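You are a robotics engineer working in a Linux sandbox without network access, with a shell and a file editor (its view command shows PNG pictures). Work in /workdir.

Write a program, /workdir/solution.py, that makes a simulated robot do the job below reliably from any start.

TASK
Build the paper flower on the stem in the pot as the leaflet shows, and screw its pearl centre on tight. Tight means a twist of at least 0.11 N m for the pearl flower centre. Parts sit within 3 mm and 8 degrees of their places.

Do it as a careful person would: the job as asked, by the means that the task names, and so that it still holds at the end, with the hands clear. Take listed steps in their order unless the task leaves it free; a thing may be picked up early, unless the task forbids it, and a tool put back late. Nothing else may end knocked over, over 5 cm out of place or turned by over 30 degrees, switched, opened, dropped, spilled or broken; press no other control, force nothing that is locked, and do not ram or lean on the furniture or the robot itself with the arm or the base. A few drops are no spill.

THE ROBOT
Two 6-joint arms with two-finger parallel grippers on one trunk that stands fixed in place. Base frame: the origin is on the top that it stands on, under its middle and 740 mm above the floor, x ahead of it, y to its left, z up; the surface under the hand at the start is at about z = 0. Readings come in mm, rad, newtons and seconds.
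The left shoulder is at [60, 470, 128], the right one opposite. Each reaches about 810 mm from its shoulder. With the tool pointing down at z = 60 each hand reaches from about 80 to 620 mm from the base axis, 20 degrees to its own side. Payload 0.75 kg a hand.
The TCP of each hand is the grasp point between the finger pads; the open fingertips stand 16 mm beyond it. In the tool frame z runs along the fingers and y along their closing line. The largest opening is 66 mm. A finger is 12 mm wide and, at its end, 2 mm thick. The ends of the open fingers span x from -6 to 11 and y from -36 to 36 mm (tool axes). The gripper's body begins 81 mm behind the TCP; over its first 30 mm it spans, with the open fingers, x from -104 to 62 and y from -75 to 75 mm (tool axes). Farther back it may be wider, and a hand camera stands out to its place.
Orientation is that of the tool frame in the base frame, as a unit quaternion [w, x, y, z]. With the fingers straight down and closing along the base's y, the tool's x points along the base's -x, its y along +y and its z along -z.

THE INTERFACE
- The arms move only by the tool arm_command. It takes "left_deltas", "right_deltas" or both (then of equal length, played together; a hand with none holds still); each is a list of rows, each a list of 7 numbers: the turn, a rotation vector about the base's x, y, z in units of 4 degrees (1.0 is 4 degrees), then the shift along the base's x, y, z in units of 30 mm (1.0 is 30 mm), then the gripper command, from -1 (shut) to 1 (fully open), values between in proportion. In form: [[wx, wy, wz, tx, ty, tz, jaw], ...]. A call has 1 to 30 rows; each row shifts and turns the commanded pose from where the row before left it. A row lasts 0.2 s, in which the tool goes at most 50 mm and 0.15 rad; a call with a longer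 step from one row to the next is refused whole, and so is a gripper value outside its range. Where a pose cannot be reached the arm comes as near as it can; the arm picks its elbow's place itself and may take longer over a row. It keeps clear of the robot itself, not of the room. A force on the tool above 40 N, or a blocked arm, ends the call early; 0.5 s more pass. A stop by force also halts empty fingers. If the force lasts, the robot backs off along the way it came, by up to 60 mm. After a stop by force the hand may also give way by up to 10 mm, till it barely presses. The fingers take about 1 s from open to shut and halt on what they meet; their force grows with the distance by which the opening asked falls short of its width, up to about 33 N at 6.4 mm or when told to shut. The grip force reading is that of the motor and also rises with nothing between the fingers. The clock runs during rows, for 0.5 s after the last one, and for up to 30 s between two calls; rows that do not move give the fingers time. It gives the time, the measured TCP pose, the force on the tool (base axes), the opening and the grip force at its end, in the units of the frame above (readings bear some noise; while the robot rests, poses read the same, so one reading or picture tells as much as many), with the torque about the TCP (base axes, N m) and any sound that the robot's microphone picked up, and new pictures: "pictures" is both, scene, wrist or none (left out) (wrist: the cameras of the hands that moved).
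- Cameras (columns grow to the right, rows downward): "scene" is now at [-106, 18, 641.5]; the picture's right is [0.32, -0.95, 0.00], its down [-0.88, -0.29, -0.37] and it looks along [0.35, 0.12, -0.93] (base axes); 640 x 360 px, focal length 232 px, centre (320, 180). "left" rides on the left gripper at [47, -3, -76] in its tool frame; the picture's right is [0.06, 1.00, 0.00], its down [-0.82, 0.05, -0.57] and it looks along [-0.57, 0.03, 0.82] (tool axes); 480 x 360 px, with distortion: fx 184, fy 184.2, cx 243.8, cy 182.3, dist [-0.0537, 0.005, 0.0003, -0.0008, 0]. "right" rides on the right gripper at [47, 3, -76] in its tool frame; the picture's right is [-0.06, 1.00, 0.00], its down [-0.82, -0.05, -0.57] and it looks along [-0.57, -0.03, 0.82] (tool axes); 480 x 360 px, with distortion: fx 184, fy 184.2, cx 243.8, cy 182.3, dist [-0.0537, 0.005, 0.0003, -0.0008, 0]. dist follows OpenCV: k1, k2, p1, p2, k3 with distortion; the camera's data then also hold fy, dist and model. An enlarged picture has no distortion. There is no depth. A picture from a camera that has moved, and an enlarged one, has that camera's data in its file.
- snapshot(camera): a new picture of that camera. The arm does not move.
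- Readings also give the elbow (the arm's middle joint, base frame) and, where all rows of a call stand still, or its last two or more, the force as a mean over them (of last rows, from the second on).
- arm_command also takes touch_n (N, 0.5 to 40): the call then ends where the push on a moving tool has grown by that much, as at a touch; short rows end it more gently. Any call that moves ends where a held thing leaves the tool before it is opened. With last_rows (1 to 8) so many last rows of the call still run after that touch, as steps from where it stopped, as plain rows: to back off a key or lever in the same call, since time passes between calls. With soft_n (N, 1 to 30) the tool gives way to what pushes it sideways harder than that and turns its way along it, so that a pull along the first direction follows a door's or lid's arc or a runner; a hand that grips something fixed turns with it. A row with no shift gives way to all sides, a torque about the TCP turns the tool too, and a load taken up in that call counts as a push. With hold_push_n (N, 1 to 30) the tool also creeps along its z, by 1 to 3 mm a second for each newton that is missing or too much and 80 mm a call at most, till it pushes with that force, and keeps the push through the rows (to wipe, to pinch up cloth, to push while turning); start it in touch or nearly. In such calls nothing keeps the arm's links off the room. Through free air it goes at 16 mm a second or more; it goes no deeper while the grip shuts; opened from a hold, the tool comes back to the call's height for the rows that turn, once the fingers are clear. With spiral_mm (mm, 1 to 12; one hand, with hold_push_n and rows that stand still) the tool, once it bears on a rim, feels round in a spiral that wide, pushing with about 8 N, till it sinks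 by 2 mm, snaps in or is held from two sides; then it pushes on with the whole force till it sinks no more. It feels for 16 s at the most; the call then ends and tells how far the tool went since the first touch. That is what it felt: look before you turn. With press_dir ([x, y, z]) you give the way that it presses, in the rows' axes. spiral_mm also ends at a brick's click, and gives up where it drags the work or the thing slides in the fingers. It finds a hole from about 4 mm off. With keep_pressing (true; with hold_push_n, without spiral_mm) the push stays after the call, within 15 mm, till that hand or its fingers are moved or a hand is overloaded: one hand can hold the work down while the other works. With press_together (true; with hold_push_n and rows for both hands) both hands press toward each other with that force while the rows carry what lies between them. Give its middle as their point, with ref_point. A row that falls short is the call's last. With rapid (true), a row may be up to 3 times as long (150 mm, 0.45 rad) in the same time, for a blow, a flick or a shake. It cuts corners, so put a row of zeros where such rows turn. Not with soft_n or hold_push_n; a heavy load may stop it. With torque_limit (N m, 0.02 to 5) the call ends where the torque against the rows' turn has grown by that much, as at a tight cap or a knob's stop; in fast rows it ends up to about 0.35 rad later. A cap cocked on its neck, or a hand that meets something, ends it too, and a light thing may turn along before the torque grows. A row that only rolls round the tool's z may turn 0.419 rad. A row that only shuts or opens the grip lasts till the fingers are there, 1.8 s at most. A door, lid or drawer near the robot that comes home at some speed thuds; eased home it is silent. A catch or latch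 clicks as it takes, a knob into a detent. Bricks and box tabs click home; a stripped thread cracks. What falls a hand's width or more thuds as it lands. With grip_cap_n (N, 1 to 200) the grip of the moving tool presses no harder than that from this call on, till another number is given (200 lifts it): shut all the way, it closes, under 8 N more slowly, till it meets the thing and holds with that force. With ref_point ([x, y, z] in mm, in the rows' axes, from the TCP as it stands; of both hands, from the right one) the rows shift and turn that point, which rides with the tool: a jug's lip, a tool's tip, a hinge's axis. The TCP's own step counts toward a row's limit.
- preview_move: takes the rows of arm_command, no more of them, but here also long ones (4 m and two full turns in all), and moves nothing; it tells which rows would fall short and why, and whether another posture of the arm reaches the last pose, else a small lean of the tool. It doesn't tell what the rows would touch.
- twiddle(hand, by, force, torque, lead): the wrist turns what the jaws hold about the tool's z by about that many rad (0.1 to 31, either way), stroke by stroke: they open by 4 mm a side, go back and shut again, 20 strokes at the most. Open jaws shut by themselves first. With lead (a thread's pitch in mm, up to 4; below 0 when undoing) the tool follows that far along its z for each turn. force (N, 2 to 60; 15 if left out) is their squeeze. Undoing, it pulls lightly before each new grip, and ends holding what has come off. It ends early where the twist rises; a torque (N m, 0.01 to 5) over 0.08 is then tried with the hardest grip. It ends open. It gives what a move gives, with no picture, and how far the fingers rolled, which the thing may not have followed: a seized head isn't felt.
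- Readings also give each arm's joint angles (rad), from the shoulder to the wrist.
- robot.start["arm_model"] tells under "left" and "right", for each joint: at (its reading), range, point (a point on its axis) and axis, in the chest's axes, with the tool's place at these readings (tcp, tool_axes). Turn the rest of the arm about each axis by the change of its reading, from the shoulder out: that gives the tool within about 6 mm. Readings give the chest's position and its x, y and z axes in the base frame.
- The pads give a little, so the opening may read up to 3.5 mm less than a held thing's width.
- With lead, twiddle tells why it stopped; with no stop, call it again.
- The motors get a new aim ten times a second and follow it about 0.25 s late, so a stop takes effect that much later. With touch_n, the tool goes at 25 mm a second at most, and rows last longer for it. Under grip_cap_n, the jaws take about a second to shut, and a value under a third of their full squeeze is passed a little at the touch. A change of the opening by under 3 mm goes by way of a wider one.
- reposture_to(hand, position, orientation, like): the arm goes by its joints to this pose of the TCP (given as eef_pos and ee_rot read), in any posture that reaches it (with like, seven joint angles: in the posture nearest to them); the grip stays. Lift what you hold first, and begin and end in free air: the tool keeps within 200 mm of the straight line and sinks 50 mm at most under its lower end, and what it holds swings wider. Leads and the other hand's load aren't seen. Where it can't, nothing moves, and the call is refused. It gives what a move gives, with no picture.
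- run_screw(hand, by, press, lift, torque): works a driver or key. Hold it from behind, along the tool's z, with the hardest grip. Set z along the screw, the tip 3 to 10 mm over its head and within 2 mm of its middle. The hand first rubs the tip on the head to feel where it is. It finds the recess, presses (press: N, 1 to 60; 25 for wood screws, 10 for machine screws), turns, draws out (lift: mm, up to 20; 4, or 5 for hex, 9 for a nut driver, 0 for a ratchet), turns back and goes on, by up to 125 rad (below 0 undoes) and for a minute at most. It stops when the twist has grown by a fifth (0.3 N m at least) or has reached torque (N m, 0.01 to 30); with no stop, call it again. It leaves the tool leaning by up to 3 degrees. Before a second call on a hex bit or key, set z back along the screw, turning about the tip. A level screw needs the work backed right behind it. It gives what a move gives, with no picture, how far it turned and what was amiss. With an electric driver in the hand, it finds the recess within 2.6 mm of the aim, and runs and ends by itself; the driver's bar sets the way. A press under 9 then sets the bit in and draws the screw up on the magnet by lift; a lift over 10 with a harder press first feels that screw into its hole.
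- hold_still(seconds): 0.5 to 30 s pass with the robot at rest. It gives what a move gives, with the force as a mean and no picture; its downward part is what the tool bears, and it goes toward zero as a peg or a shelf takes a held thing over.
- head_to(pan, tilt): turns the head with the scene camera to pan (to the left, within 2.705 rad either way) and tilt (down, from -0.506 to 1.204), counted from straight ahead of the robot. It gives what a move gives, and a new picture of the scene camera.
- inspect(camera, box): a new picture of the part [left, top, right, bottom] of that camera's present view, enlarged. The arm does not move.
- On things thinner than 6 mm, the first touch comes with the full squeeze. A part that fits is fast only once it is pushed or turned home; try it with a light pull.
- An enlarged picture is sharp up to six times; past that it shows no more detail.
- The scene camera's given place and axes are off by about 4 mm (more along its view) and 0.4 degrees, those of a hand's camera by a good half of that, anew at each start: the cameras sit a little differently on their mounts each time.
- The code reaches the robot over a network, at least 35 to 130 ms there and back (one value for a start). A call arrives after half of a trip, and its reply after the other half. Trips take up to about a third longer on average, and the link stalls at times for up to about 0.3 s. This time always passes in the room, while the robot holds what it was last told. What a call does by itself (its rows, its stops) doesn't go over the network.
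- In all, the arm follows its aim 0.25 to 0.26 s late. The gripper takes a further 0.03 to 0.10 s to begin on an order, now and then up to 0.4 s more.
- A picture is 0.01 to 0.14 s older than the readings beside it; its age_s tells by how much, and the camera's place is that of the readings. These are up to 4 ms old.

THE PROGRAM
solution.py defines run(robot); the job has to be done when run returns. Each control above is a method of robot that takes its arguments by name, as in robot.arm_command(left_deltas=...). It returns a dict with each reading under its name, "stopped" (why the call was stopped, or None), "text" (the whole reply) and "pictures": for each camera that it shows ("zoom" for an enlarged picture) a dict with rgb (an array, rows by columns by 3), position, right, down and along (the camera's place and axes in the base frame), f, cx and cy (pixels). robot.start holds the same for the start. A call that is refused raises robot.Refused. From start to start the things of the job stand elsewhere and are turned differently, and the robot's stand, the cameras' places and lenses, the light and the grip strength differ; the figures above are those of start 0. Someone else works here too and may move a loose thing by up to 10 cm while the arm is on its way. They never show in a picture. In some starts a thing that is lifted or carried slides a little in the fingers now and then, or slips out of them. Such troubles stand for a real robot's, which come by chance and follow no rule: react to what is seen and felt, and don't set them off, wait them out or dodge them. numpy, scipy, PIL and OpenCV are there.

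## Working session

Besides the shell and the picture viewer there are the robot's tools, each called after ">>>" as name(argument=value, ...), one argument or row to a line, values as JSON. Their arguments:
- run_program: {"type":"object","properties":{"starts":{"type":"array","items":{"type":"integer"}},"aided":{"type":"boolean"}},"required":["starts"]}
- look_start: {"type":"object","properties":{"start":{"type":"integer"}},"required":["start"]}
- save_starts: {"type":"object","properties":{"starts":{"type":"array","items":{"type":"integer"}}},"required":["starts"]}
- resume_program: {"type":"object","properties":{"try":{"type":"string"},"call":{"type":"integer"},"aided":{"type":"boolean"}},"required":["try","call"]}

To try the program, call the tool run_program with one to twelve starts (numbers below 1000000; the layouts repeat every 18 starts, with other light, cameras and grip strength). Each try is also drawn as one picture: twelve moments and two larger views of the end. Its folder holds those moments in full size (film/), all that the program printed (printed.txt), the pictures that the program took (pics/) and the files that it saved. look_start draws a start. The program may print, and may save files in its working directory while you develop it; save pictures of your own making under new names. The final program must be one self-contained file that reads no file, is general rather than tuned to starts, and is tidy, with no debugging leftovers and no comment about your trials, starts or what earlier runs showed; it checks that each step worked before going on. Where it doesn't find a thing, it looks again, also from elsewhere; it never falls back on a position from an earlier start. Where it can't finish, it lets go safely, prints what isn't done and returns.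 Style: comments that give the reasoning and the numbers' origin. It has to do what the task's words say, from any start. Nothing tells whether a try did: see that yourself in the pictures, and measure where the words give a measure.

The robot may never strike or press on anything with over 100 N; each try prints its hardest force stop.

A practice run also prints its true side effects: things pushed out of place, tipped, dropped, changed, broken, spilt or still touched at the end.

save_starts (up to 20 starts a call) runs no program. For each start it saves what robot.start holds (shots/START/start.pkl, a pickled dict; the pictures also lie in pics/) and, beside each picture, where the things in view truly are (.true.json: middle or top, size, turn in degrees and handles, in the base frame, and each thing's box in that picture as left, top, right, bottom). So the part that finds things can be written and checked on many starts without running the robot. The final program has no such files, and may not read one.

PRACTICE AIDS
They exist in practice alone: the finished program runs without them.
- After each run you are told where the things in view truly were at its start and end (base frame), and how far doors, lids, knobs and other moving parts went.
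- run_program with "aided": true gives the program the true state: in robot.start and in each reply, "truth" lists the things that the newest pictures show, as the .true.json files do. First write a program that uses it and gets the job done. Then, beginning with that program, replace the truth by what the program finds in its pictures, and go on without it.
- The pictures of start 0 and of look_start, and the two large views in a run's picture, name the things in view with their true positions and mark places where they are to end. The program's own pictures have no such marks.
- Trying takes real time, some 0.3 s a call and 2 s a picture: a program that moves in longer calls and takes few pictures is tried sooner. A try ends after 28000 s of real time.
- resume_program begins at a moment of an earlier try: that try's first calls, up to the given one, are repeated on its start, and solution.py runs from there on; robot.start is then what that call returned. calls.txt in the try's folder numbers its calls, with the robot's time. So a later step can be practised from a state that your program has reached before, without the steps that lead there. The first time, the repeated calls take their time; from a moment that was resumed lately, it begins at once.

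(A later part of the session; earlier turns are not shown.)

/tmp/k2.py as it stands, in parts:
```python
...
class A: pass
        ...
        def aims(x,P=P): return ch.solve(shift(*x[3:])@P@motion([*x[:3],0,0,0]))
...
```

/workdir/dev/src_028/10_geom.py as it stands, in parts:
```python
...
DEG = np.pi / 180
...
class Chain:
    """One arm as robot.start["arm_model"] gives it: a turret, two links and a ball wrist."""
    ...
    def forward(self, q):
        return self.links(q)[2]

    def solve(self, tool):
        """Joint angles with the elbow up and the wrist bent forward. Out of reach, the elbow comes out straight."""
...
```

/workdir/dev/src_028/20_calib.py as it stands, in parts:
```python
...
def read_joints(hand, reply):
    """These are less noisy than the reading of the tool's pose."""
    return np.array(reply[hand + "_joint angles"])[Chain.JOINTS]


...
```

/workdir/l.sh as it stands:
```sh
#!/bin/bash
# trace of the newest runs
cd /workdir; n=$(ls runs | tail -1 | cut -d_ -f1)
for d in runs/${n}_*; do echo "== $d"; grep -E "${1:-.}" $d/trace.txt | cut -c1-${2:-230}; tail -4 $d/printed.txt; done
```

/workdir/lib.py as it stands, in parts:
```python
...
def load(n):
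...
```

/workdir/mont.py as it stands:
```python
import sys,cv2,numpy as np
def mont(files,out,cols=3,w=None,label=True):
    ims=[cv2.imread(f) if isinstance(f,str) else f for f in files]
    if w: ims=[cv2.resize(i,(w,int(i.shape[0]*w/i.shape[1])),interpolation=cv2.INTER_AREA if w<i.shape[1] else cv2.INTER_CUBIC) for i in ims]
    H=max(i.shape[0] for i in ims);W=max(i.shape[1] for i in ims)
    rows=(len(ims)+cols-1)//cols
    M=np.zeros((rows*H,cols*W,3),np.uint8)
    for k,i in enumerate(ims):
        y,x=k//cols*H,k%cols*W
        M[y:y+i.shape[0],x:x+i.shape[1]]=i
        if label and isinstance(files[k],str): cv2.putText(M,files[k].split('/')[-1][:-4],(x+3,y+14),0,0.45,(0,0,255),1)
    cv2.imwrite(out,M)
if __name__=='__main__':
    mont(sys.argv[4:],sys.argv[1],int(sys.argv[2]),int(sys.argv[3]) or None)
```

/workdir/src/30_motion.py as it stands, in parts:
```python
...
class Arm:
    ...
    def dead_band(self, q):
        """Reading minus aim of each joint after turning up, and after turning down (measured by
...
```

```bash
cd /workdir; ./l.sh | grep -vE "set_opening|settle|feed True -?[0-9.]*,-?[0-9.]*,-?[0-9]*/0$" | head -150
```

```text
== runs/029_start2
[2 0s]   rec scene Covered q1.00 [397.4   4.8 163.8] ax[-0.1  0.1] tilt 0.1 yaw 36.5 o001
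[3 0s]   rec scene Covered q0.54 [399.1   3.4  71. ] ax[0. 0.] tilt 0.0 yaw 34.2 o002
[4 0s]   rec scene pearl q0.68 [165.4   2.3   7.5] ax[-4.7  2.1] tilt 5.2 yaw -2.2 o003
[4 0s] STATE 7 call 4
[5 0s]   rec scene pearl q0.67 [165.4   2.4   7.5] ax[-4.6  1.9] tilt 5.0 yaw -2.0 o004
[5 0s] choose_grip pearl right [ 4.7  0.  20.5] lean -26.0 side 0.0 spin -150.0
[7 0s]   pearl q0.90 [168.8   3.4   0.8] ax[1.3 0.8] tilt 1.6 yaw -1.2 moved [ 3.3  1.  -6.7] o005
[9 496s] glide right to [173.3   1.2  43.1] miss [ 2.2 -2.  -0.3] F[0.5, 0.6, -2.1]
[10 0s]   pearl q0.00 [164.2  -4.7  -6. ] ax[1.3 0.8] tilt 1.6 yaw -1.2 moved [-4.6 -8.1 -6.8] o006
[10 0s] SETBACK the pearl is not where it was
[14 0s]   rec scene Covered q1.00 [397.4   4.8 163.8] ax[-0.1  0.1] tilt 0.1 yaw 36.5 o007
[15 0s]   rec scene Covered q0.53 [399.    3.3  71. ] ax[0. 0.] tilt 0.0 yaw 34.2 o008
[16 0s]   rec scene pearl q0.01 [183.9  18.8  13.6] ax[  0.2 -57.3] tilt 89.9 yaw 0.2 o009
[21 0s]   rec scene pearl q0.66 [104.4 -35.3   3.1] ax[-3.   0.6] tilt 3.1 yaw 3.0 o010
[22 0s]   rec scene pearl q0.66 [104.5 -35.3   2.9] ax[-3.   0.6] tilt 3.0 yaw 2.5 o011
[22 0s] choose_grip pearl left [ 3.9  0.  20.2] lean -18.0 side 0.0 spin 150.0
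[24 0s]   pearl q0.95 [105.3 -34.8   0.7] ax[-0.1 -0.2] tilt 0.2 yaw 1.5 moved [ 0.9  0.5 -2.2] o012
[26 517s] glide left to [107.5 -33.5  43.1] miss [ 1.   0.9 -1.3] F[-0.5, 2.7, -2.7]
[27 0s]   pearl q0.97 [105.1 -34.5   1.5] ax[0.2 0.1] tilt 0.2 yaw 1.3 moved [-0.2  0.3  0.8] o013
[29 520s] glide left to [107.4 -33.1  21.8] miss [-0.4  0.6 -0.6] F[-0.5, 2.9, -2.1]
[31 526s] pick [ 3.5 -0.  19.6] lean -17.4 side 0.1 spin 150.1
[38 0s]   tri 12.0 q0.79 [398.6   6.6 186.2] o014 o015
[38 0s]   tri 3.1 q0.76 [398.2   6.2 198.2] o016 o017
[40 0s]   pearl q0.94 [371.5 -11.1 228.7] ax[ 0.2 -0.2] tilt 0.3 yaw 93.1 moved [-0.1 -0.1 -1.5] o018
[40 0s] sight_held q0.94 [ 3.9 -0.2 21.1] lean -17.6 side 0.2 spin 150.0 o018
[42 537s] glide left to [396.7   8.4 239.5] miss [ 0.3  0.1 -2.9] F[1.4, -1.5, -0.8]
[44 540s] glide left to [396.7   8.4 226.5] miss [-0.5 -0.8  2.6] F[-6.8, 9.5, -6.6]
[61 556s] feed False -0.1,0.1,15/-0 0.6,-0.9,13/-0 -0.0,0.1,9/1 0.1,-0.2,5/1 -0.8,1.4,-1/0 0.1,-0.1,-4/-0 0.6,-0.8,-4/0 -0.1,0.1,-5/2 -0.1,0.1,-5/4 -0.1,0.1,-5/6 0.2,-0.3,-5/6 0.2,-0.3,-5/7 0.0,-0.1,-4/0
[64 560s] stroke left p3.0 False 24 tot 24 lo[-0.2  0.  -0.1] hi[0.2 0.7 0.3] fr 0.039 w26.3 -1 -1 3
[68 0s]   rec scene Covered q0.86 [398.    4.7 163.7] ax[-0.   0.1] tilt 0.1 yaw 36.2 o019
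[69 0s]   rec scene Covered q0.53 [399.3   3.2  71. ] ax[-0.  0.] tilt 0.0 yaw 33.9 o020
[70 0s]   rec scene pearl q0.52 [403.4   5.5 190.7] ax[-0.7 -0.5] tilt 0.8 yaw -0.3 o021
[70 0s] STATE 8 call 70
[70 0s] choose_wrench left [ 4.7  0.  20.5] lean -26.0 side 0.0 spin 0.0 back 60
[72 0s]   pearl q0.94 [398.4   6.5 194.8] ax[ 0.1 -0.6] tilt 0.6 yaw -60.2 moved [-0.4  0.4  1.5] o022
[74 575s] glide left to [396.   10.5 237.3] miss [-0.2  0.1 -1.6] F[-4.2, 5.0, -6.3]
[75 0s]   pearl q0.97 [398.    6.9 194.9] ax[ 0.3 -0.5] tilt 0.6 yaw -61.4 moved [-0.4  0.4  0.1] o023
[77 578s] glide left to [395.8  10.9 215.4] miss [ 0.3  1.1 -1.7] F[-2.9, 4.5, -4.3]
[80 0s]   pearl q0.93 [397.5   6.4 194.7] ax[0.9 0.1] tilt 0.9 yaw -62.1 moved [-0.6 -0.4 -0.2] o024
[80 0s] turn_back weig[399.0, 8.0] z0 y118 t0; larg z139 y5 t0; pink z151 y155 t0; smal z163 y-36 t0; pear[399.0, 8.0] z194 y-16 t0
[89 591s] SETBACK the pearl is not in the fingers
[95 0s]   rec scene Covered q0.86 [397.9   4.7 163.7] ax[-0.   0.1] tilt 0.1 yaw 36.2 o025
[96 0s]   rec scene Covered q0.54 [399.3   3.2  71. ] ax[-0.  0.] tilt 0.0 yaw 34.1 o026
[96 0s] choose_wrench left [ 4.7  0.  20.5] lean -26.0 side 0.0 spin 0.0 back 60
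[98 0s]   pearl q0.93 [398.2   6.3 195.1] ax[-0.1 -0.8] tilt 0.8 yaw -48.4 moved [-0.5  0.1  1.8] o027
[100 608s] glide left to [395.    9.5 237.6] miss [-0.6  0.8  0.8] F[-3.2, 2.7, -3.2]
[101 0s]   pearl q0.99 [398.1   6.6 195. ] ax[ 0.4 -0.4] tilt 0.6 yaw -48.6 moved [-0.1  0.3 -0.1] o028
[103 611s] glide left to [395.1  10.  215.5] miss [-1.   1.8 -2.7] F[-1.9, 3.8, -5.3]
[106 0s]   pearl q0.91 [398.1   6.5 194.6] ax[ 0.9 -0.2] tilt 1.0 yaw -48.6 moved [-0.1  0.  -0.4] o029
[109 0s]   pearl q0.94 [398.    6.3 194.5] ax[ 1.1 -0.2] tilt 1.1 yaw -48.1 moved [-0.4 -0.2 -0.1] o030
[109 0s] turn_back weig[399.0, 8.0] z0 y118 t0; larg z139 y5 t0; pink z151 y155 t0; smal z163 y-36 t0; pear[399.0, 8.0] z194 y-3 t0
[126 638s] stroke left p3.0 False 90 tot 114 lo[-0.9 -0.5 -0. ] hi[0.  0.3 1. ] fr 0.003 w26.0 -3 -9 -11 -9 -1 -8 10 (4) -4
[131 0s]   pearl q0.94 [397.9   6.6 194.3] ax[ 0.9 -0.4] tilt 1.0 yaw -108.9 moved [-0.3  0.4  0.1] o031
[134 0s]   pearl q0.91 [397.2   6.7 194.6] ax[ 1.4 -1.1] tilt 1.8 yaw -98.6 moved [-0.9  0.2  0.3] o032
[137 0s]   pearl q0.96 [398.1   6.3 194.6] ax[0.8 0. ] tilt 0.8 yaw -109.0 moved [ 0.6 -0.1  0.1] o033
[137 0s] turn_back weig[399.0, 8.0] z0 y118 t0; larg z139 y5 t0; pink z151 y155 t0; smal z163 y-36 t0; pear[399.0, 8.0] z194 y-93 t0
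[139 652s] feed True -2.5,0.8,4/0 -1.1,-0.2,3/3 -0.8,-0.4,1/0
[157 675s] stroke left p3.0 False 102 tot 216 lo[-0.5  0.  -0.7] hi[0.3 1.  0.6] fr -0.023 w26.6 2 -1 -7 -12 -6 -0 -6 -8 -1
[162 0s]   pearl q0.90 [397.9   6.3 193.7] ax[ 1.1 -0.3] tilt 1.1 yaw -118.3 moved [-0.4 -0.1 -0.6] o034
[165 0s]   pearl q0.95 [397.7   6.2 193.7] ax[1.2 0.1] tilt 1.3 yaw -118.3 moved [-0.4 -0.   0. ] o035
[168 0s]   pearl q0.92 [397.3   6.2 194.1] ax[1.2 0.2] tilt 1.2 yaw -119.0 moved [-0.8 -0.   0.3] o036
[168 0s] turn_back weig[399.0, 8.0] z0 y118 t0; larg z139 y5 t0; pink z151 y155 t0; smal z163 y-36 t0; pear[399.0, 8.0] z194 y166 t0
[170 690s] feed True 0.5,0.0,8/4 -0.3,-0.5,4/2 0.2,-0.1,2/0
[176 696s] stroke left p3.0 True 9 tot 225 lo[-0.5 -0.3 -1.1] hi[0. 0. 0.] fr -0.023 w26.3 12 (10)
[178 698s] turn_back weig[399.0, 8.0] z0 y118 t0; larg z139 y5 t0; pink z151 y155 t0; smal z163 y-36 t0; pear[399.0, 8.0] z194 y166 t0
[179 699s] feed True -0.2,0.0,3/0 0.0,-1.3,2/0
[188 708s] SETBACK the pearl is not in the fingers
[194 0s]   rec scene Covered q0.86 [397.5   4.9 163.8] ax[-0.   0.1] tilt 0.1 yaw 35.9 o037
[195 0s]   rec scene Covered q0.54 [398.9   3.4  71. ] ax[-0.  0.] tilt 0.0 yaw 33.9 o038
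[195 0s] choose_wrench left [ 4.7  0.  20.5] lean -26.0 side 0.0 spin 0.0 back 60
[197 0s]   pearl q0.96 [398.1   6.6 193.9] ax[ 0.1 -0.6] tilt 0.6 yaw -65.3 moved [-0.3  0.3  0.7] o039
[199 725s] glide left to [396.1  10.7 236.4] miss [-1.   1.1 -1.1] F[-4.7, 4.4, -5.5]
[200 0s]   pearl q0.98 [397.8   7.  194.4] ax[ 0.9 -0.4] tilt 1.0 yaw -72.7 moved [-0.3  0.4  0.4] o040
[202 728s] glide left to [396.7  11.4 214.9] miss [1.1 2.  0.5] F[-4.6, 4.9, -4.0]
[205 0s]   pearl q0.94 [397.8   6.5 193.8] ax[ 0.8 -0.2] tilt 0.8 yaw -65.7 moved [-0.2 -0.4 -0.6] o041
[208 0s]   pearl q0.92 [397.4   6.5 193.9] ax[1.  0.1] tilt 1.0 yaw -66.5 moved [-0.6  0.   0.1] o042
[211 0s]   pearl q0.94 [397.4   6.4 194.2] ax[0.9 0.1] tilt 0.9 yaw -66.5 moved [-0.3 -0.1  0.2] o043
[211 0s] turn_back weig[399.0, 8.0] z0 y118 t0; larg z139 y5 t0; pink z151 y155 t0; smal z163 y-36 t0; pear[399.0, 8.0] z194 y159 t0
[237 767s] stroke left p3.0 True 102 tot 327 lo[-0.6 -0.3 -0.9] hi[1.  1.1 0.6] fr -0.027 w26.0 5 (5) -2 2 -5 -4 -1 -3 -6 6 (8)
[242 0s]   pearl q0.92 [397.    6.5 193.7] ax[ 2.  -0.1] tilt 2.0 yaw -119.5 moved [-0.6  0.1 -0.2] o044
[245 0s]   pearl q0.94 [397.8   6.4 193.1] ax[1.2 0.3] tilt 1.3 yaw -110.2 moved [ 0.4 -0.1 -0.5] o045
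[251 0s]   pearl q0.32 [394.4   2.2 187. ] ax[-2.4  3.5] tilt 4.3 yaw -116.3 moved [-3.7 -4.2 -6.2] o046
[251 0s] SETBACK the pearl is not where it was
[255 0s]   rec scene Covered q0.36 [406.6  19.1 163.9] ax[-0. -0.] tilt 0.0 yaw 1.5 o047
[260 0s]   rec scene Covered q0.52 [165.3 365.7 164.4] ax[-0.  -0.1] tilt 0.1 yaw 30.7 o048
[261 0s]   rec scene Covered q0.49 [ 396.2 -182.8  164.4] ax[-0.2 -0.1] tilt 0.2 yaw -0.8 o049
[262 0s]   rec scene Covered q0.29 [298.1 367.5 164.4] ax[-0.  -0.1] tilt 0.1 yaw 21.8 o050
[265 0s]   rec left Covered q0.87 [305.5  -7.4 162.1] ax[-0.2  0. ] tilt 0.2 yaw 76.6 o051
[266 0s]   rec scene Covered q0.73 [304.2  -7.7  71. ] ax[ 0. -0.] tilt 0.0 yaw 101.7 o052
[266 0s] choose_wrench right [ 3.2  0.  19.7] lean -10.0 side 0.0 spin 0.0 back 96
[268 0s]   pearl q0.89 [306.3  -8.8 193.5] ax[-0.1 -0. ] tilt 0.1 yaw 66.8 moved [-0.1 -2.2  0.5] o053
[270 821s] glide right to [306.1  -9.1 235.5] miss [-0.1 -0.3  0.6] F[1.5, 2.2, 1.1]
[271 0s]   pearl q0.87 [306.2  -9.2 193.7] ax[-1.1 -0.1] tilt 1.1 yaw 65.6 moved [-0.1 -0.4  0.2] o054
[273 825s] glide right to [305.7  -9.5 213.7] miss [ 0.7 -0.9  0.8] F[-2.0, -3.9, -3.8]
[276 0s]   pearl q0.88 [307.5  -8.  193.6] ax[0.3 0.5] tilt 0.6 yaw 67.2 moved [ 1.5  1.2 -0.1] o055
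[276 0s] turn_back weig[306.0, -6.0] z0 y-11 t0; larg z139 y71 t0; pink z151 y-103 t0; smal z163 y76 t0; pear[306.0, -6.0] z193 y-37 t0
[277 831s] feed True 0.7,-1.5,1/0 0.6,0.2,-2/0
[305 866s] stroke right p3.0 False 179 tot 506 lo[-4.7 -1.6 -2.1] hi[0.1 2.6 0. ] fr 0.031 w26.0 3 -4 -6 -4 2 2 -4 -2 1 -1 -0 3 4 3 4 (3) 6 (0)
[310 0s]   pearl q0.88 [307.4  -7.1 193.5] ax[0.7 1. ] tilt 1.2 yaw -22.7 moved [-0.1  0.8  0.5] o056
[313 0s]   pearl q0.89 [307.4  -6.7 193.2] ax[0.1 0.1] tilt 0.1 yaw -23.9 moved [-0.2  0.2 -0.3] o057
[316 0s]   pearl q0.89 [307.5  -6.7 193. ] ax[0.2 0.3] tilt 0.4 yaw -23.1 moved [ 0.1 -0.  -0.2] o058
[316 0s] turn_back weig[306.0, -5.0] z0 y-12 t0; larg z139 y70 t0; pink z151 y-105 t0; smal z163 y75 t0; pear[306.0, -5.0] z193 y143 t0
[318 883s] feed True 0.5,-0.3,9/4 0.8,1.2,-0/2 0.3,-1.4,-8/0
[327 892s] SETBACK the pearl is not in the fingers
[334 0s]   rec scene Covered q0.98 [304.1  -7.2 165. ] ax[-0.3  0.1] tilt 0.3 yaw 2.4 o059
[335 0s]   rec scene Covered q0.71 [304.1  -6.9  71. ] ax[ 0. -0.] tilt 0.0 yaw 100.4 o060
[335 0s] choose_wrench right [ 3.2  0.  19.7] lean -10.0 side 0.0 spin 0.0 back 96
[337 0s]   pearl q0.88 [306.2  -7.5 192.9] ax[-0.3  0.1] tilt 0.3 yaw 66.5 moved [ 1.1 -1.1 -0.1] o061
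[339 916s] glide right to [305.9  -7.8 234.9] miss [ 0.6 -0.5  1.6] F[-0.5, -2.2, -1.9]
[340 0s]   pearl q0.87 [306.5  -7.8 193.1] ax[-0.8 -0.2] tilt 0.8 yaw 67.2 moved [ 0.4 -0.3  0.2] o062
[342 919s] glide right to [306.2  -8.2 213.1] miss [ 1.5 -0.6  1.8] F[-4.7, -7.4, -5.6]
[345 0s]   pearl q0.89 [307.5  -6.9 193.8] ax[0.1 0.5] tilt 0.5 yaw 67.5 moved [1.2 0.9 0.7] o063
[348 0s]   pearl q0.88 [307.5  -6.7 193.8] ax[-0.1 -0. ] tilt 0.1 yaw 63.8 moved [-0.   0.2  0. ] o064
[351 0s]   pearl q0.89 [307.4  -6.9 195.6] ax[0.4 0.3] tilt 0.5 yaw 66.9 moved [-0.  -0.2  1.8] o065
[351 0s] turn_back weig[306.0, -5.0] z0 y-12 t0; larg z139 y70 t0; pink z151 y-105 t0; smal z163 y75 t0; pear[306.0, -5.0] z193 y143 t0
[352 930s] feed True 1.2,-1.2,6/-0 1.4,0.5,2/0
[356 934s] stroke right p3.0 False 0 tot 506 lo[ 0.  0. -1.] hi[0.1 0.1 0. ] fr 0.027 w26.3 -5
[361 0s]   pearl q0.88 [307.4  -6.9 193.2] ax[0.7 0.7] tilt 1.0 yaw 156.2 moved [-0.1 -0.1 -2.3] o066
[364 0s]   pearl q0.90 [307.4  -7.  193.1] ax[0.3 0.7] tilt 0.7 yaw 156.8 moved [-0.2 -0.2 -0.1] o067
[367 0s]   pearl q0.89 [308.   -6.6 193.1] ax[ 0. -0.] tilt 0.0 yaw 158.7 moved [0.5 0.2 0. ] o068
[367 0s] turn_back weig[306.0, -5.0] z0 y-12 t0; larg z139 y70 t0; pink z151 y-105 t0; smal z163 y75 t0; pear[306.0, -5.0] z193 y142 t0
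[369 946s] feed True 0.6,-0.8,9/4 0.5,0.3,7/4 0.1,0.8,-0/0
[378 956s] SETBACK the pearl is not in the fingers
[383 0s]   rec scene Covered q0.98 [304.1  -7.3 165.1] ax[-0.3  0.1] tilt 0.3 yaw 2.5 o069
[384 0s]   rec scene Covered q0.71 [304.   -6.9  71. ] ax[ 0. -0.] tilt 0.0 yaw 100.4 o070
[384 0s] choose_wrench right [ 3.2  0.  19.7] lean -10.0 side 0.0 spin 0.0 back 96
[386 0s]   pearl q0.89 [306.3  -7.7 192.8] ax[-0.4  0.2] tilt 0.4 yaw 65.6 moved [ 1.3 -1.3 -0.2] o071
[388 974s] glide right to [306.1  -7.9 234.7] miss [ 1.3 -1.9  1.4] F[-4.5, -7.0, -7.6]
[389 0s]   pearl q0.86 [306.4  -8.1 193.2] ax[-0.7  0. ] tilt 0.7 yaw 66.3 moved [ 0.1 -0.4  0.4] o072
[391 977s] glide right to [306.   -8.4 213.2] miss [ 0.3 -0.6  1.8] F[-3.8, -7.6, -5.3]
[394 0s]   pearl q0.88 [307.5  -6.9 193.2] ax[0.2 0.5] tilt 0.5 yaw 66.8 moved [ 1.3  1.2 -0.1] o073
[397 0s]   pearl q0.88 [307.5  -6.8 193.2] ax[0.4 0.7] tilt 0.8 yaw 67.1 moved [-0.1  0.   0. ] o074
[400 0s]   pearl q0.86 [307.6  -6.9 193. ] ax[-0.3 -0.2] tilt 0.4 yaw 67.0 moved [ 0.  -0.3 -0.2] o075
[400 0s] turn_back weig[306.0, -5.0] z0 y-12 t0; larg z139 y70 t0; pink z151 y-105 t0; smal z163 y75 t0; pear[306.0, -5.0] z193 y142 t0
[403 990s] feed True 1.0,1.5,7/1 0.6,-1.3,2/0 -0.2,-0.4,-0/4 0.7,1.2,-9/0
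[408 995s] stroke right p3.0 False 0 tot 506 lo[-0.4  0.   0. ] hi[0.  0.2 0.1] fr 0.022 w26.0 -5
[410 998s] turn_back weig[306.0, -5.0] z0 y-12 t0; larg z139 y70 t0; pink z151 y-105 t0; smal z163 y75 t0; pear[306.0, -5.0] z193 y142 t0
[411 998s] feed True 0.1,1.5,0/0 0.9,-0.9,-3/0
[420 1008s] SETBACK the pearl is not in the fingers
[420 1008s] SETBACK six attempts have failed
    return _po(s,step,*a)
  File "solution.py", line 1906, in persist
    raise Setback("six attempts have failed")
<run_path>.Setback: six attempts have failed
```

```bash
cd /workdir && cat > dev/aims.py <<'E'
from lib import *
def series(L,start,h,aim0=None):
    ch=Chain(start,h);q=read_joints(h,L[0][2]);P=ch.forward(q if aim0 is None else aim0);out=[]
    for i,(k,kw,r) in enumerate(L):
        if k=='arm_command' and h+'_deltas' in kw:
            A=[ch.solve(P)]
            for row in kw[h+'_deltas']:
                P=P.copy();P[:3,:3]=Rotation.from_rotvec(np.array(row[:3])*4*DEG).as_matrix()@P[:3,:3];P[:3,3]+=np.array(row[3:6])*30;A.append(ch.solve(P))
            q2=read_joints(h,r);out.append((i,np.array(A),q,q2,r));q=q2
    return ch,out
class FA(Arm):
    def __init__(s,ch): s.chain=ch
E
cat > /tmp/a.py <<'E'
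exec(open('dev/aims.py').read())
L=load(29);d=pickle.load(open('runs/016_start2/state_7.pkl','rb'))
for h,a,rng in(('left',0,[(44,64),(77,90),(168,190)]),('right',1,[(313,328)])):
    ch,S=series(L,d['start'],h,d['arms'][a][1]);fa=FA(ch)
    for i,A,q,q2,r in S:
        if any(a<=i<=b for a,b in rng):
            lo,hi=fa.dead_band(q2)
            print(i,len(A)-1,' | '.join('da%5.1f dq%5.1f lag%5.1f [%4.1f %4.1f]'%tuple(1e3*np.array([(A[-1]-A[0])[j],(q2-q)[j],(q2-A[-1])[j],lo[j],hi[j]])) for j in(1,2)),r[h+'_gripper_width'],r[h+'_eef_pos'][2],r[h+'_force'][2])
E
./py /tmp/a.py
```

```text
44 2 da 26.2 dq  0.0 lag 29.2 [ 6.0 48.4] | da-12.0 dq-14.0 lag-11.9 [-3.3 13.1] 26.0 228.9 -6.6
45 2 da  0.0 dq  0.0 lag 29.2 [ 6.0 48.3] | da-13.9 dq-12.0 lag-10.0 [-3.3 13.1] 26.0 233.4 5.9
46 2 da  0.0 dq  0.0 lag 29.2 [ 6.0 48.3] | da-11.9 dq  1.0 lag  3.0 [-3.3 13.1] 26.0 233.0 -1.5
47 2 da  0.0 dq  0.0 lag 29.2 [ 6.0 48.3] | da  1.0 dq -1.0 lag  1.0 [-3.3 13.1] 26.0 232.6 -7.3
48 2 da -0.0 dq  0.0 lag 29.2 [ 6.0 48.3] | da -1.0 dq  0.0 lag  2.0 [-3.3 13.1] 26.0 233.0 -0.5
49 2 da -0.0 dq  0.0 lag 29.2 [ 6.0 48.3] | da  0.0 dq -4.0 lag -2.0 [-3.3 13.1] 26.0 233.8 -7.4
50 2 da 24.5 dq  4.0 lag  8.7 [ 6.0 48.4] | da -3.9 dq -2.0 lag -0.2 [-3.3 13.1] 26.0 233.1 -1.3
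51 2 da  3.3 dq 12.0 lag 17.4 [ 6.1 48.6] | da -2.0 dq-10.0 lag -8.2 [-3.3 13.1] 26.0 229.2 0.9
52 2 da 12.5 dq  7.0 lag 11.8 [ 6.1 48.7] | da  0.0 dq  0.0 lag -8.2 [-3.3 13.1] 26.0 224.2 -2.2
53 2 da  6.8 dq  7.0 lag 12.0 [ 6.1 48.8] | da  0.0 dq  3.0 lag -5.2 [-3.3 13.1] 26.0 218.1 0.6
54 2 da  7.7 dq  9.0 lag 13.3 [ 6.2 49.0] | da -6.9 dq -5.0 lag -3.3 [-3.3 13.1] 26.0 216.2 -4.8
55 2 da  8.2 dq  3.0 lag  8.1 [ 6.2 49.0] | da -4.9 dq -5.0 lag -3.4 [-3.3 13.1] 26.3 215.4 -4.2
56 2 da  2.9 dq  9.0 lag 14.2 [ 6.2 49.1] | da -5.0 dq-16.0 lag-14.4 [-3.3 13.0] 26.3 215.3 -5.2
57 2 da  9.1 dq  0.0 lag  5.1 [ 6.2 49.1] | da  0.0 dq  0.0 lag-14.4 [-3.3 13.0] 26.3 215.3 4.3
58 2 da  3.4 dq  0.0 lag  1.7 [ 6.2 49.1] | da  0.0 dq  0.0 lag-14.5 [-3.3 13.0] 26.3 215.2 19.0
59 2 da  0.2 dq  0.0 lag  1.6 [ 6.2 49.1] | da -0.0 dq  0.0 lag-14.4 [-3.3 13.0] 26.3 215.3 10.8
60 2 da -0.0 dq  0.0 lag  1.6 [ 6.2 49.1] | da -0.0 dq  0.0 lag-14.4 [-3.3 13.0] 26.3 215.3 9.3
61 2 da -0.0 dq  5.0 lag  6.6 [ 6.3 49.2] | da -0.0 dq-10.0 lag-24.4 [-3.3 13.0] 26.3 215.3 -1.1
62 4 da  5.9 dq  3.0 lag  3.7 [ 6.3 49.2] | da-32.3 dq -7.0 lag  0.8 [-3.3 13.0] 26.3 215.3 0.4
63 4 da 10.7 dq 16.0 lag  9.1 [ 6.3 49.4] | da-19.4 dq-28.0 lag -7.8 [-3.3 13.0] 26.3 215.4 -4.8
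64 4 da 22.7 dq  7.0 lag -6.6 [ 6.4 49.5] | da-41.5 dq-12.0 lag 21.7 [-3.3 13.0] 26.3 215.4 -5.1
77 2 da 18.5 dq  0.0 lag 26.8 [ 5.2 46.0] | da -3.5 dq  3.0 lag  7.0 [-3.2 13.5] 38.9 213.8 -4.3
78 11 da218.6 dq197.0 lag  5.2 [ 6.2 48.9] | da-343.6 dq-337.0 lag 13.5 [-3.3 13.1] 38.9 215.2 -8.3
79 2 da-23.2 dq  2.0 lag 30.4 [ 6.2 49.0] | da  9.5 dq -5.0 lag -0.9 [-3.3 13.1] 38.9 215.9 -2.6
81 2 da  2.0 dq  0.0 lag 28.4 [ 6.2 48.9] | da -5.0 dq  0.0 lag  4.1 [-3.3 13.1] 38.9 216.2 4.4
82 2 da  0.0 dq  0.0 lag 28.4 [ 6.2 48.9] | da  0.0 dq -2.0 lag  2.1 [-3.3 13.1] 38.9 217.1 -5.9
83 2 da  0.0 dq  0.0 lag 28.4 [ 6.2 48.9] | da -2.0 dq-10.0 lag -5.9 [-3.3 13.1] 38.9 220.7 5.2
84 2 da  0.0 dq  0.0 lag 28.4 [ 6.2 48.9] | da-10.0 dq  0.0 lag  4.1 [-3.3 13.1] 38.9 219.8 -6.9
85 2 da  0.0 dq  0.0 lag 28.4 [ 6.2 48.9] | da  0.0 dq -9.0 lag -4.9 [-3.3 13.1] 38.9 223.6 -7.4
86 2 da  0.0 dq  0.0 lag 28.4 [ 6.2 48.9] | da -9.0 dq  0.0 lag  4.1 [-3.3 13.1] 38.9 223.5 -4.0
87 2 da  0.0 dq -2.0 lag 26.4 [ 6.1 48.9] | da  0.0 dq  0.0 lag  4.1 [-3.3 13.1] 38.9 223.4 -7.6
88 2 da -2.0 dq  0.0 lag 28.3 [ 6.1 48.8] | da  0.0 dq-14.0 lag -9.9 [-3.3 13.0] 38.9 228.0 -2.3
89 2 da  0.0 dq -8.0 lag 20.3 [ 6.1 48.7] | da  0.0 dq  2.0 lag -7.9 [-3.3 13.0] 0.0 233.6 12.0
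90 2 da -7.9 dq  0.0 lag 28.2 [ 6.1 48.7] | da-12.0 dq  0.0 lag  4.1 [-3.3 13.0] 0.0 233.5 -4.0
169 2 da 24.5 dq  2.0 lag  5.5 [ 6.3 49.4] | da -0.0 dq  9.0 lag -7.8 [-3.3 13.0] 38.6 217.3 4.2
170 2 da  3.7 dq  2.0 lag  3.8 [ 6.3 49.4] | da  0.0 dq  5.0 lag -2.9 [-3.3 13.0] 38.6 214.4 3.3
171 2 da  0.0 dq  0.0 lag  3.8 [ 6.3 49.4] | da  0.0 dq  0.0 lag -2.9 [-3.3 13.0] 26.3 214.3 4.9
172 5 da-118.3 dq-72.0 lag 50.1 [ 6.0 48.5] | da146.9 dq129.0 lag-20.7 [-3.2 13.2] 26.3 214.1 7.0
173 1 da  0.0 dq  0.0 lag 50.1 [ 6.0 48.5] | da  0.0 dq  0.0 lag-20.7 [-3.2 13.2] 26.3 214.2 6.3
174 1 da  0.0 dq -1.0 lag 49.1 [ 6.0 48.5] | da  0.0 dq  2.0 lag-18.7 [-3.2 13.2] 26.3 214.2 5.8
175 1 da  0.0 dq  0.0 lag 49.1 [ 6.0 48.5] | da  0.0 dq  0.0 lag-18.7 [-3.2 13.2] 26.3 214.2 4.9
176 1 da  0.0 dq  0.0 lag 49.1 [ 6.0 48.5] | da  0.0 dq  0.0 lag-18.7 [-3.2 13.2] 26.3 214.2 4.9
177 2 da 21.4 dq  0.0 lag 27.6 [ 6.0 48.5] | da-22.5 dq  0.0 lag  3.8 [-3.2 13.2] 26.3 214.3 -10.3
178 2 da  0.0 dq  0.0 lag 27.6 [ 6.0 48.4] | da  0.0 dq -9.0 lag -5.2 [-3.3 13.2] 39.2 216.9 -6.8
179 2 da 24.8 dq  3.0 lag  5.9 [ 6.0 48.5] | da -9.0 dq  0.0 lag  3.8 [-3.2 13.2] 39.2 214.7 -4.8
180 2 da-21.8 dq  0.0 lag 27.7 [ 6.0 48.5] | da  0.0 dq -5.0 lag -1.2 [-3.3 13.2] 39.2 215.9 -5.6
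181 2 da  0.0 dq  0.0 lag 27.7 [ 6.0 48.5] | da -5.0 dq -6.0 lag -2.2 [-3.3 13.2] 39.2 218.2 -5.3
182 2 da -0.0 dq  0.0 lag 27.7 [ 6.0 48.5] | da -6.0 dq -3.0 lag  0.7 [-3.3 13.2] 39.2 219.3 2.1
183 2 da  0.0 dq  0.0 lag 27.7 [ 6.0 48.4] | da -3.0 dq-14.0 lag-10.3 [-3.3 13.1] 39.2 223.2 -7.6
184 2 da  0.0 dq  0.0 lag 27.7 [ 6.0 48.4] | da-14.0 dq -7.0 lag -3.3 [-3.3 13.1] 39.2 225.3 -2.4
185 2 da  0.0 dq  0.0 lag 27.7 [ 6.0 48.4] | da -7.0 dq -9.0 lag -5.3 [-3.3 13.1] 39.2 228.8 -7.3
186 2 da  0.0 dq  0.0 lag 27.6 [ 6.0 48.4] | da -9.0 dq -3.0 lag  0.6 [-3.3 13.1] 39.2 230.3 -6.1
187 2 da  0.0 dq  0.0 lag 27.6 [ 6.0 48.4] | da -3.0 dq -5.0 lag -1.4 [-3.3 13.1] 39.2 231.5 -2.3
188 2 da  0.0 dq -3.0 lag 24.6 [ 6.0 48.3] | da  0.0 dq -4.0 lag -5.4 [-3.3 13.1] 0.0 234.7 -1.2
189 2 da -3.0 dq  0.0 lag 27.6 [ 6.0 48.3] | da -8.9 dq-12.0 lag -8.4 [-3.3 13.1] 0.0 238.5 -7.5
190 2 da  0.0 dq  0.0 lag 27.6 [ 6.0 48.3] | da  0.0 dq  0.0 lag -8.4 [-3.3 13.1] 38.9 238.9 -4.9
314 3 da-36.6 dq -9.0 lag 54.5 [ 6.2 49.1] | da 36.9 dq 45.0 lag-19.0 [-3.4 12.6] 39.2 218.3 7.6
315 2 da 27.4 dq -5.0 lag 22.1 [ 6.2 48.9] | da-24.1 dq-22.0 lag-16.8 [-3.4 12.5] 39.2 227.4 -8.7
317 2 da 20.5 dq 14.0 lag 15.6 [ 6.3 49.2] | da -0.0 dq  7.0 lag -9.8 [-3.4 12.6] 39.2 217.9 -2.5
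318 2 da 13.8 dq 19.0 lag 20.8 [ 6.4 49.5] | da  0.0 dq -7.0 lag-16.8 [-3.4 12.6] 39.2 209.2 -7.2
319 2 da -6.5 dq  4.0 lag 31.4 [ 6.3 49.5] | da-22.0 dq-40.0 lag-34.8 [-3.4 12.5] 39.2 219.0 -1.0
320 2 da  4.1 dq -2.0 lag 25.3 [ 6.3 49.3] | da-40.1 dq-34.0 lag-28.7 [-3.5 12.4] 39.2 228.9 -6.6
321 2 da -1.8 dq  0.0 lag 27.1 [ 6.2 49.1] | da-34.0 dq-35.0 lag-29.7 [-3.5 12.3] 39.2 238.7 -7.4
322 2 da  0.2 dq 16.0 lag 42.9 [ 6.3 49.2] | da-35.1 dq-36.0 lag-30.6 [-3.5 12.3] 39.2 240.7 4.4
323 2 da 16.0 dq 12.0 lag 38.9 [ 6.3 49.2] | da-36.2 dq-40.0 lag-34.4 [-3.5 12.2] 39.2 244.8 2.9
324 2 da 12.2 dq 31.0 lag 57.6 [ 6.3 49.3] | da-40.4 dq-82.0 lag-75.9 [-3.6 12.0] 39.2 250.8 0.1
325 2 da 34.0 dq-24.0 lag -0.4 [ 6.3 49.2] | da-88.2 dq 45.0 lag 57.3 [-3.5 12.1] 39.2 252.0 2.3
326 2 da-26.6 dq 12.0 lag 38.2 [ 6.2 49.1] | da 50.7 dq-33.0 lag-26.4 [-3.6 12.0] 39.2 253.4 -0.5
327 2 da  0.0 dq 25.0 lag 63.2 [ 6.3 49.4] | da  0.0 dq-25.0 lag-51.4 [-3.6 12.0] 0.0 246.9 -1.0
```

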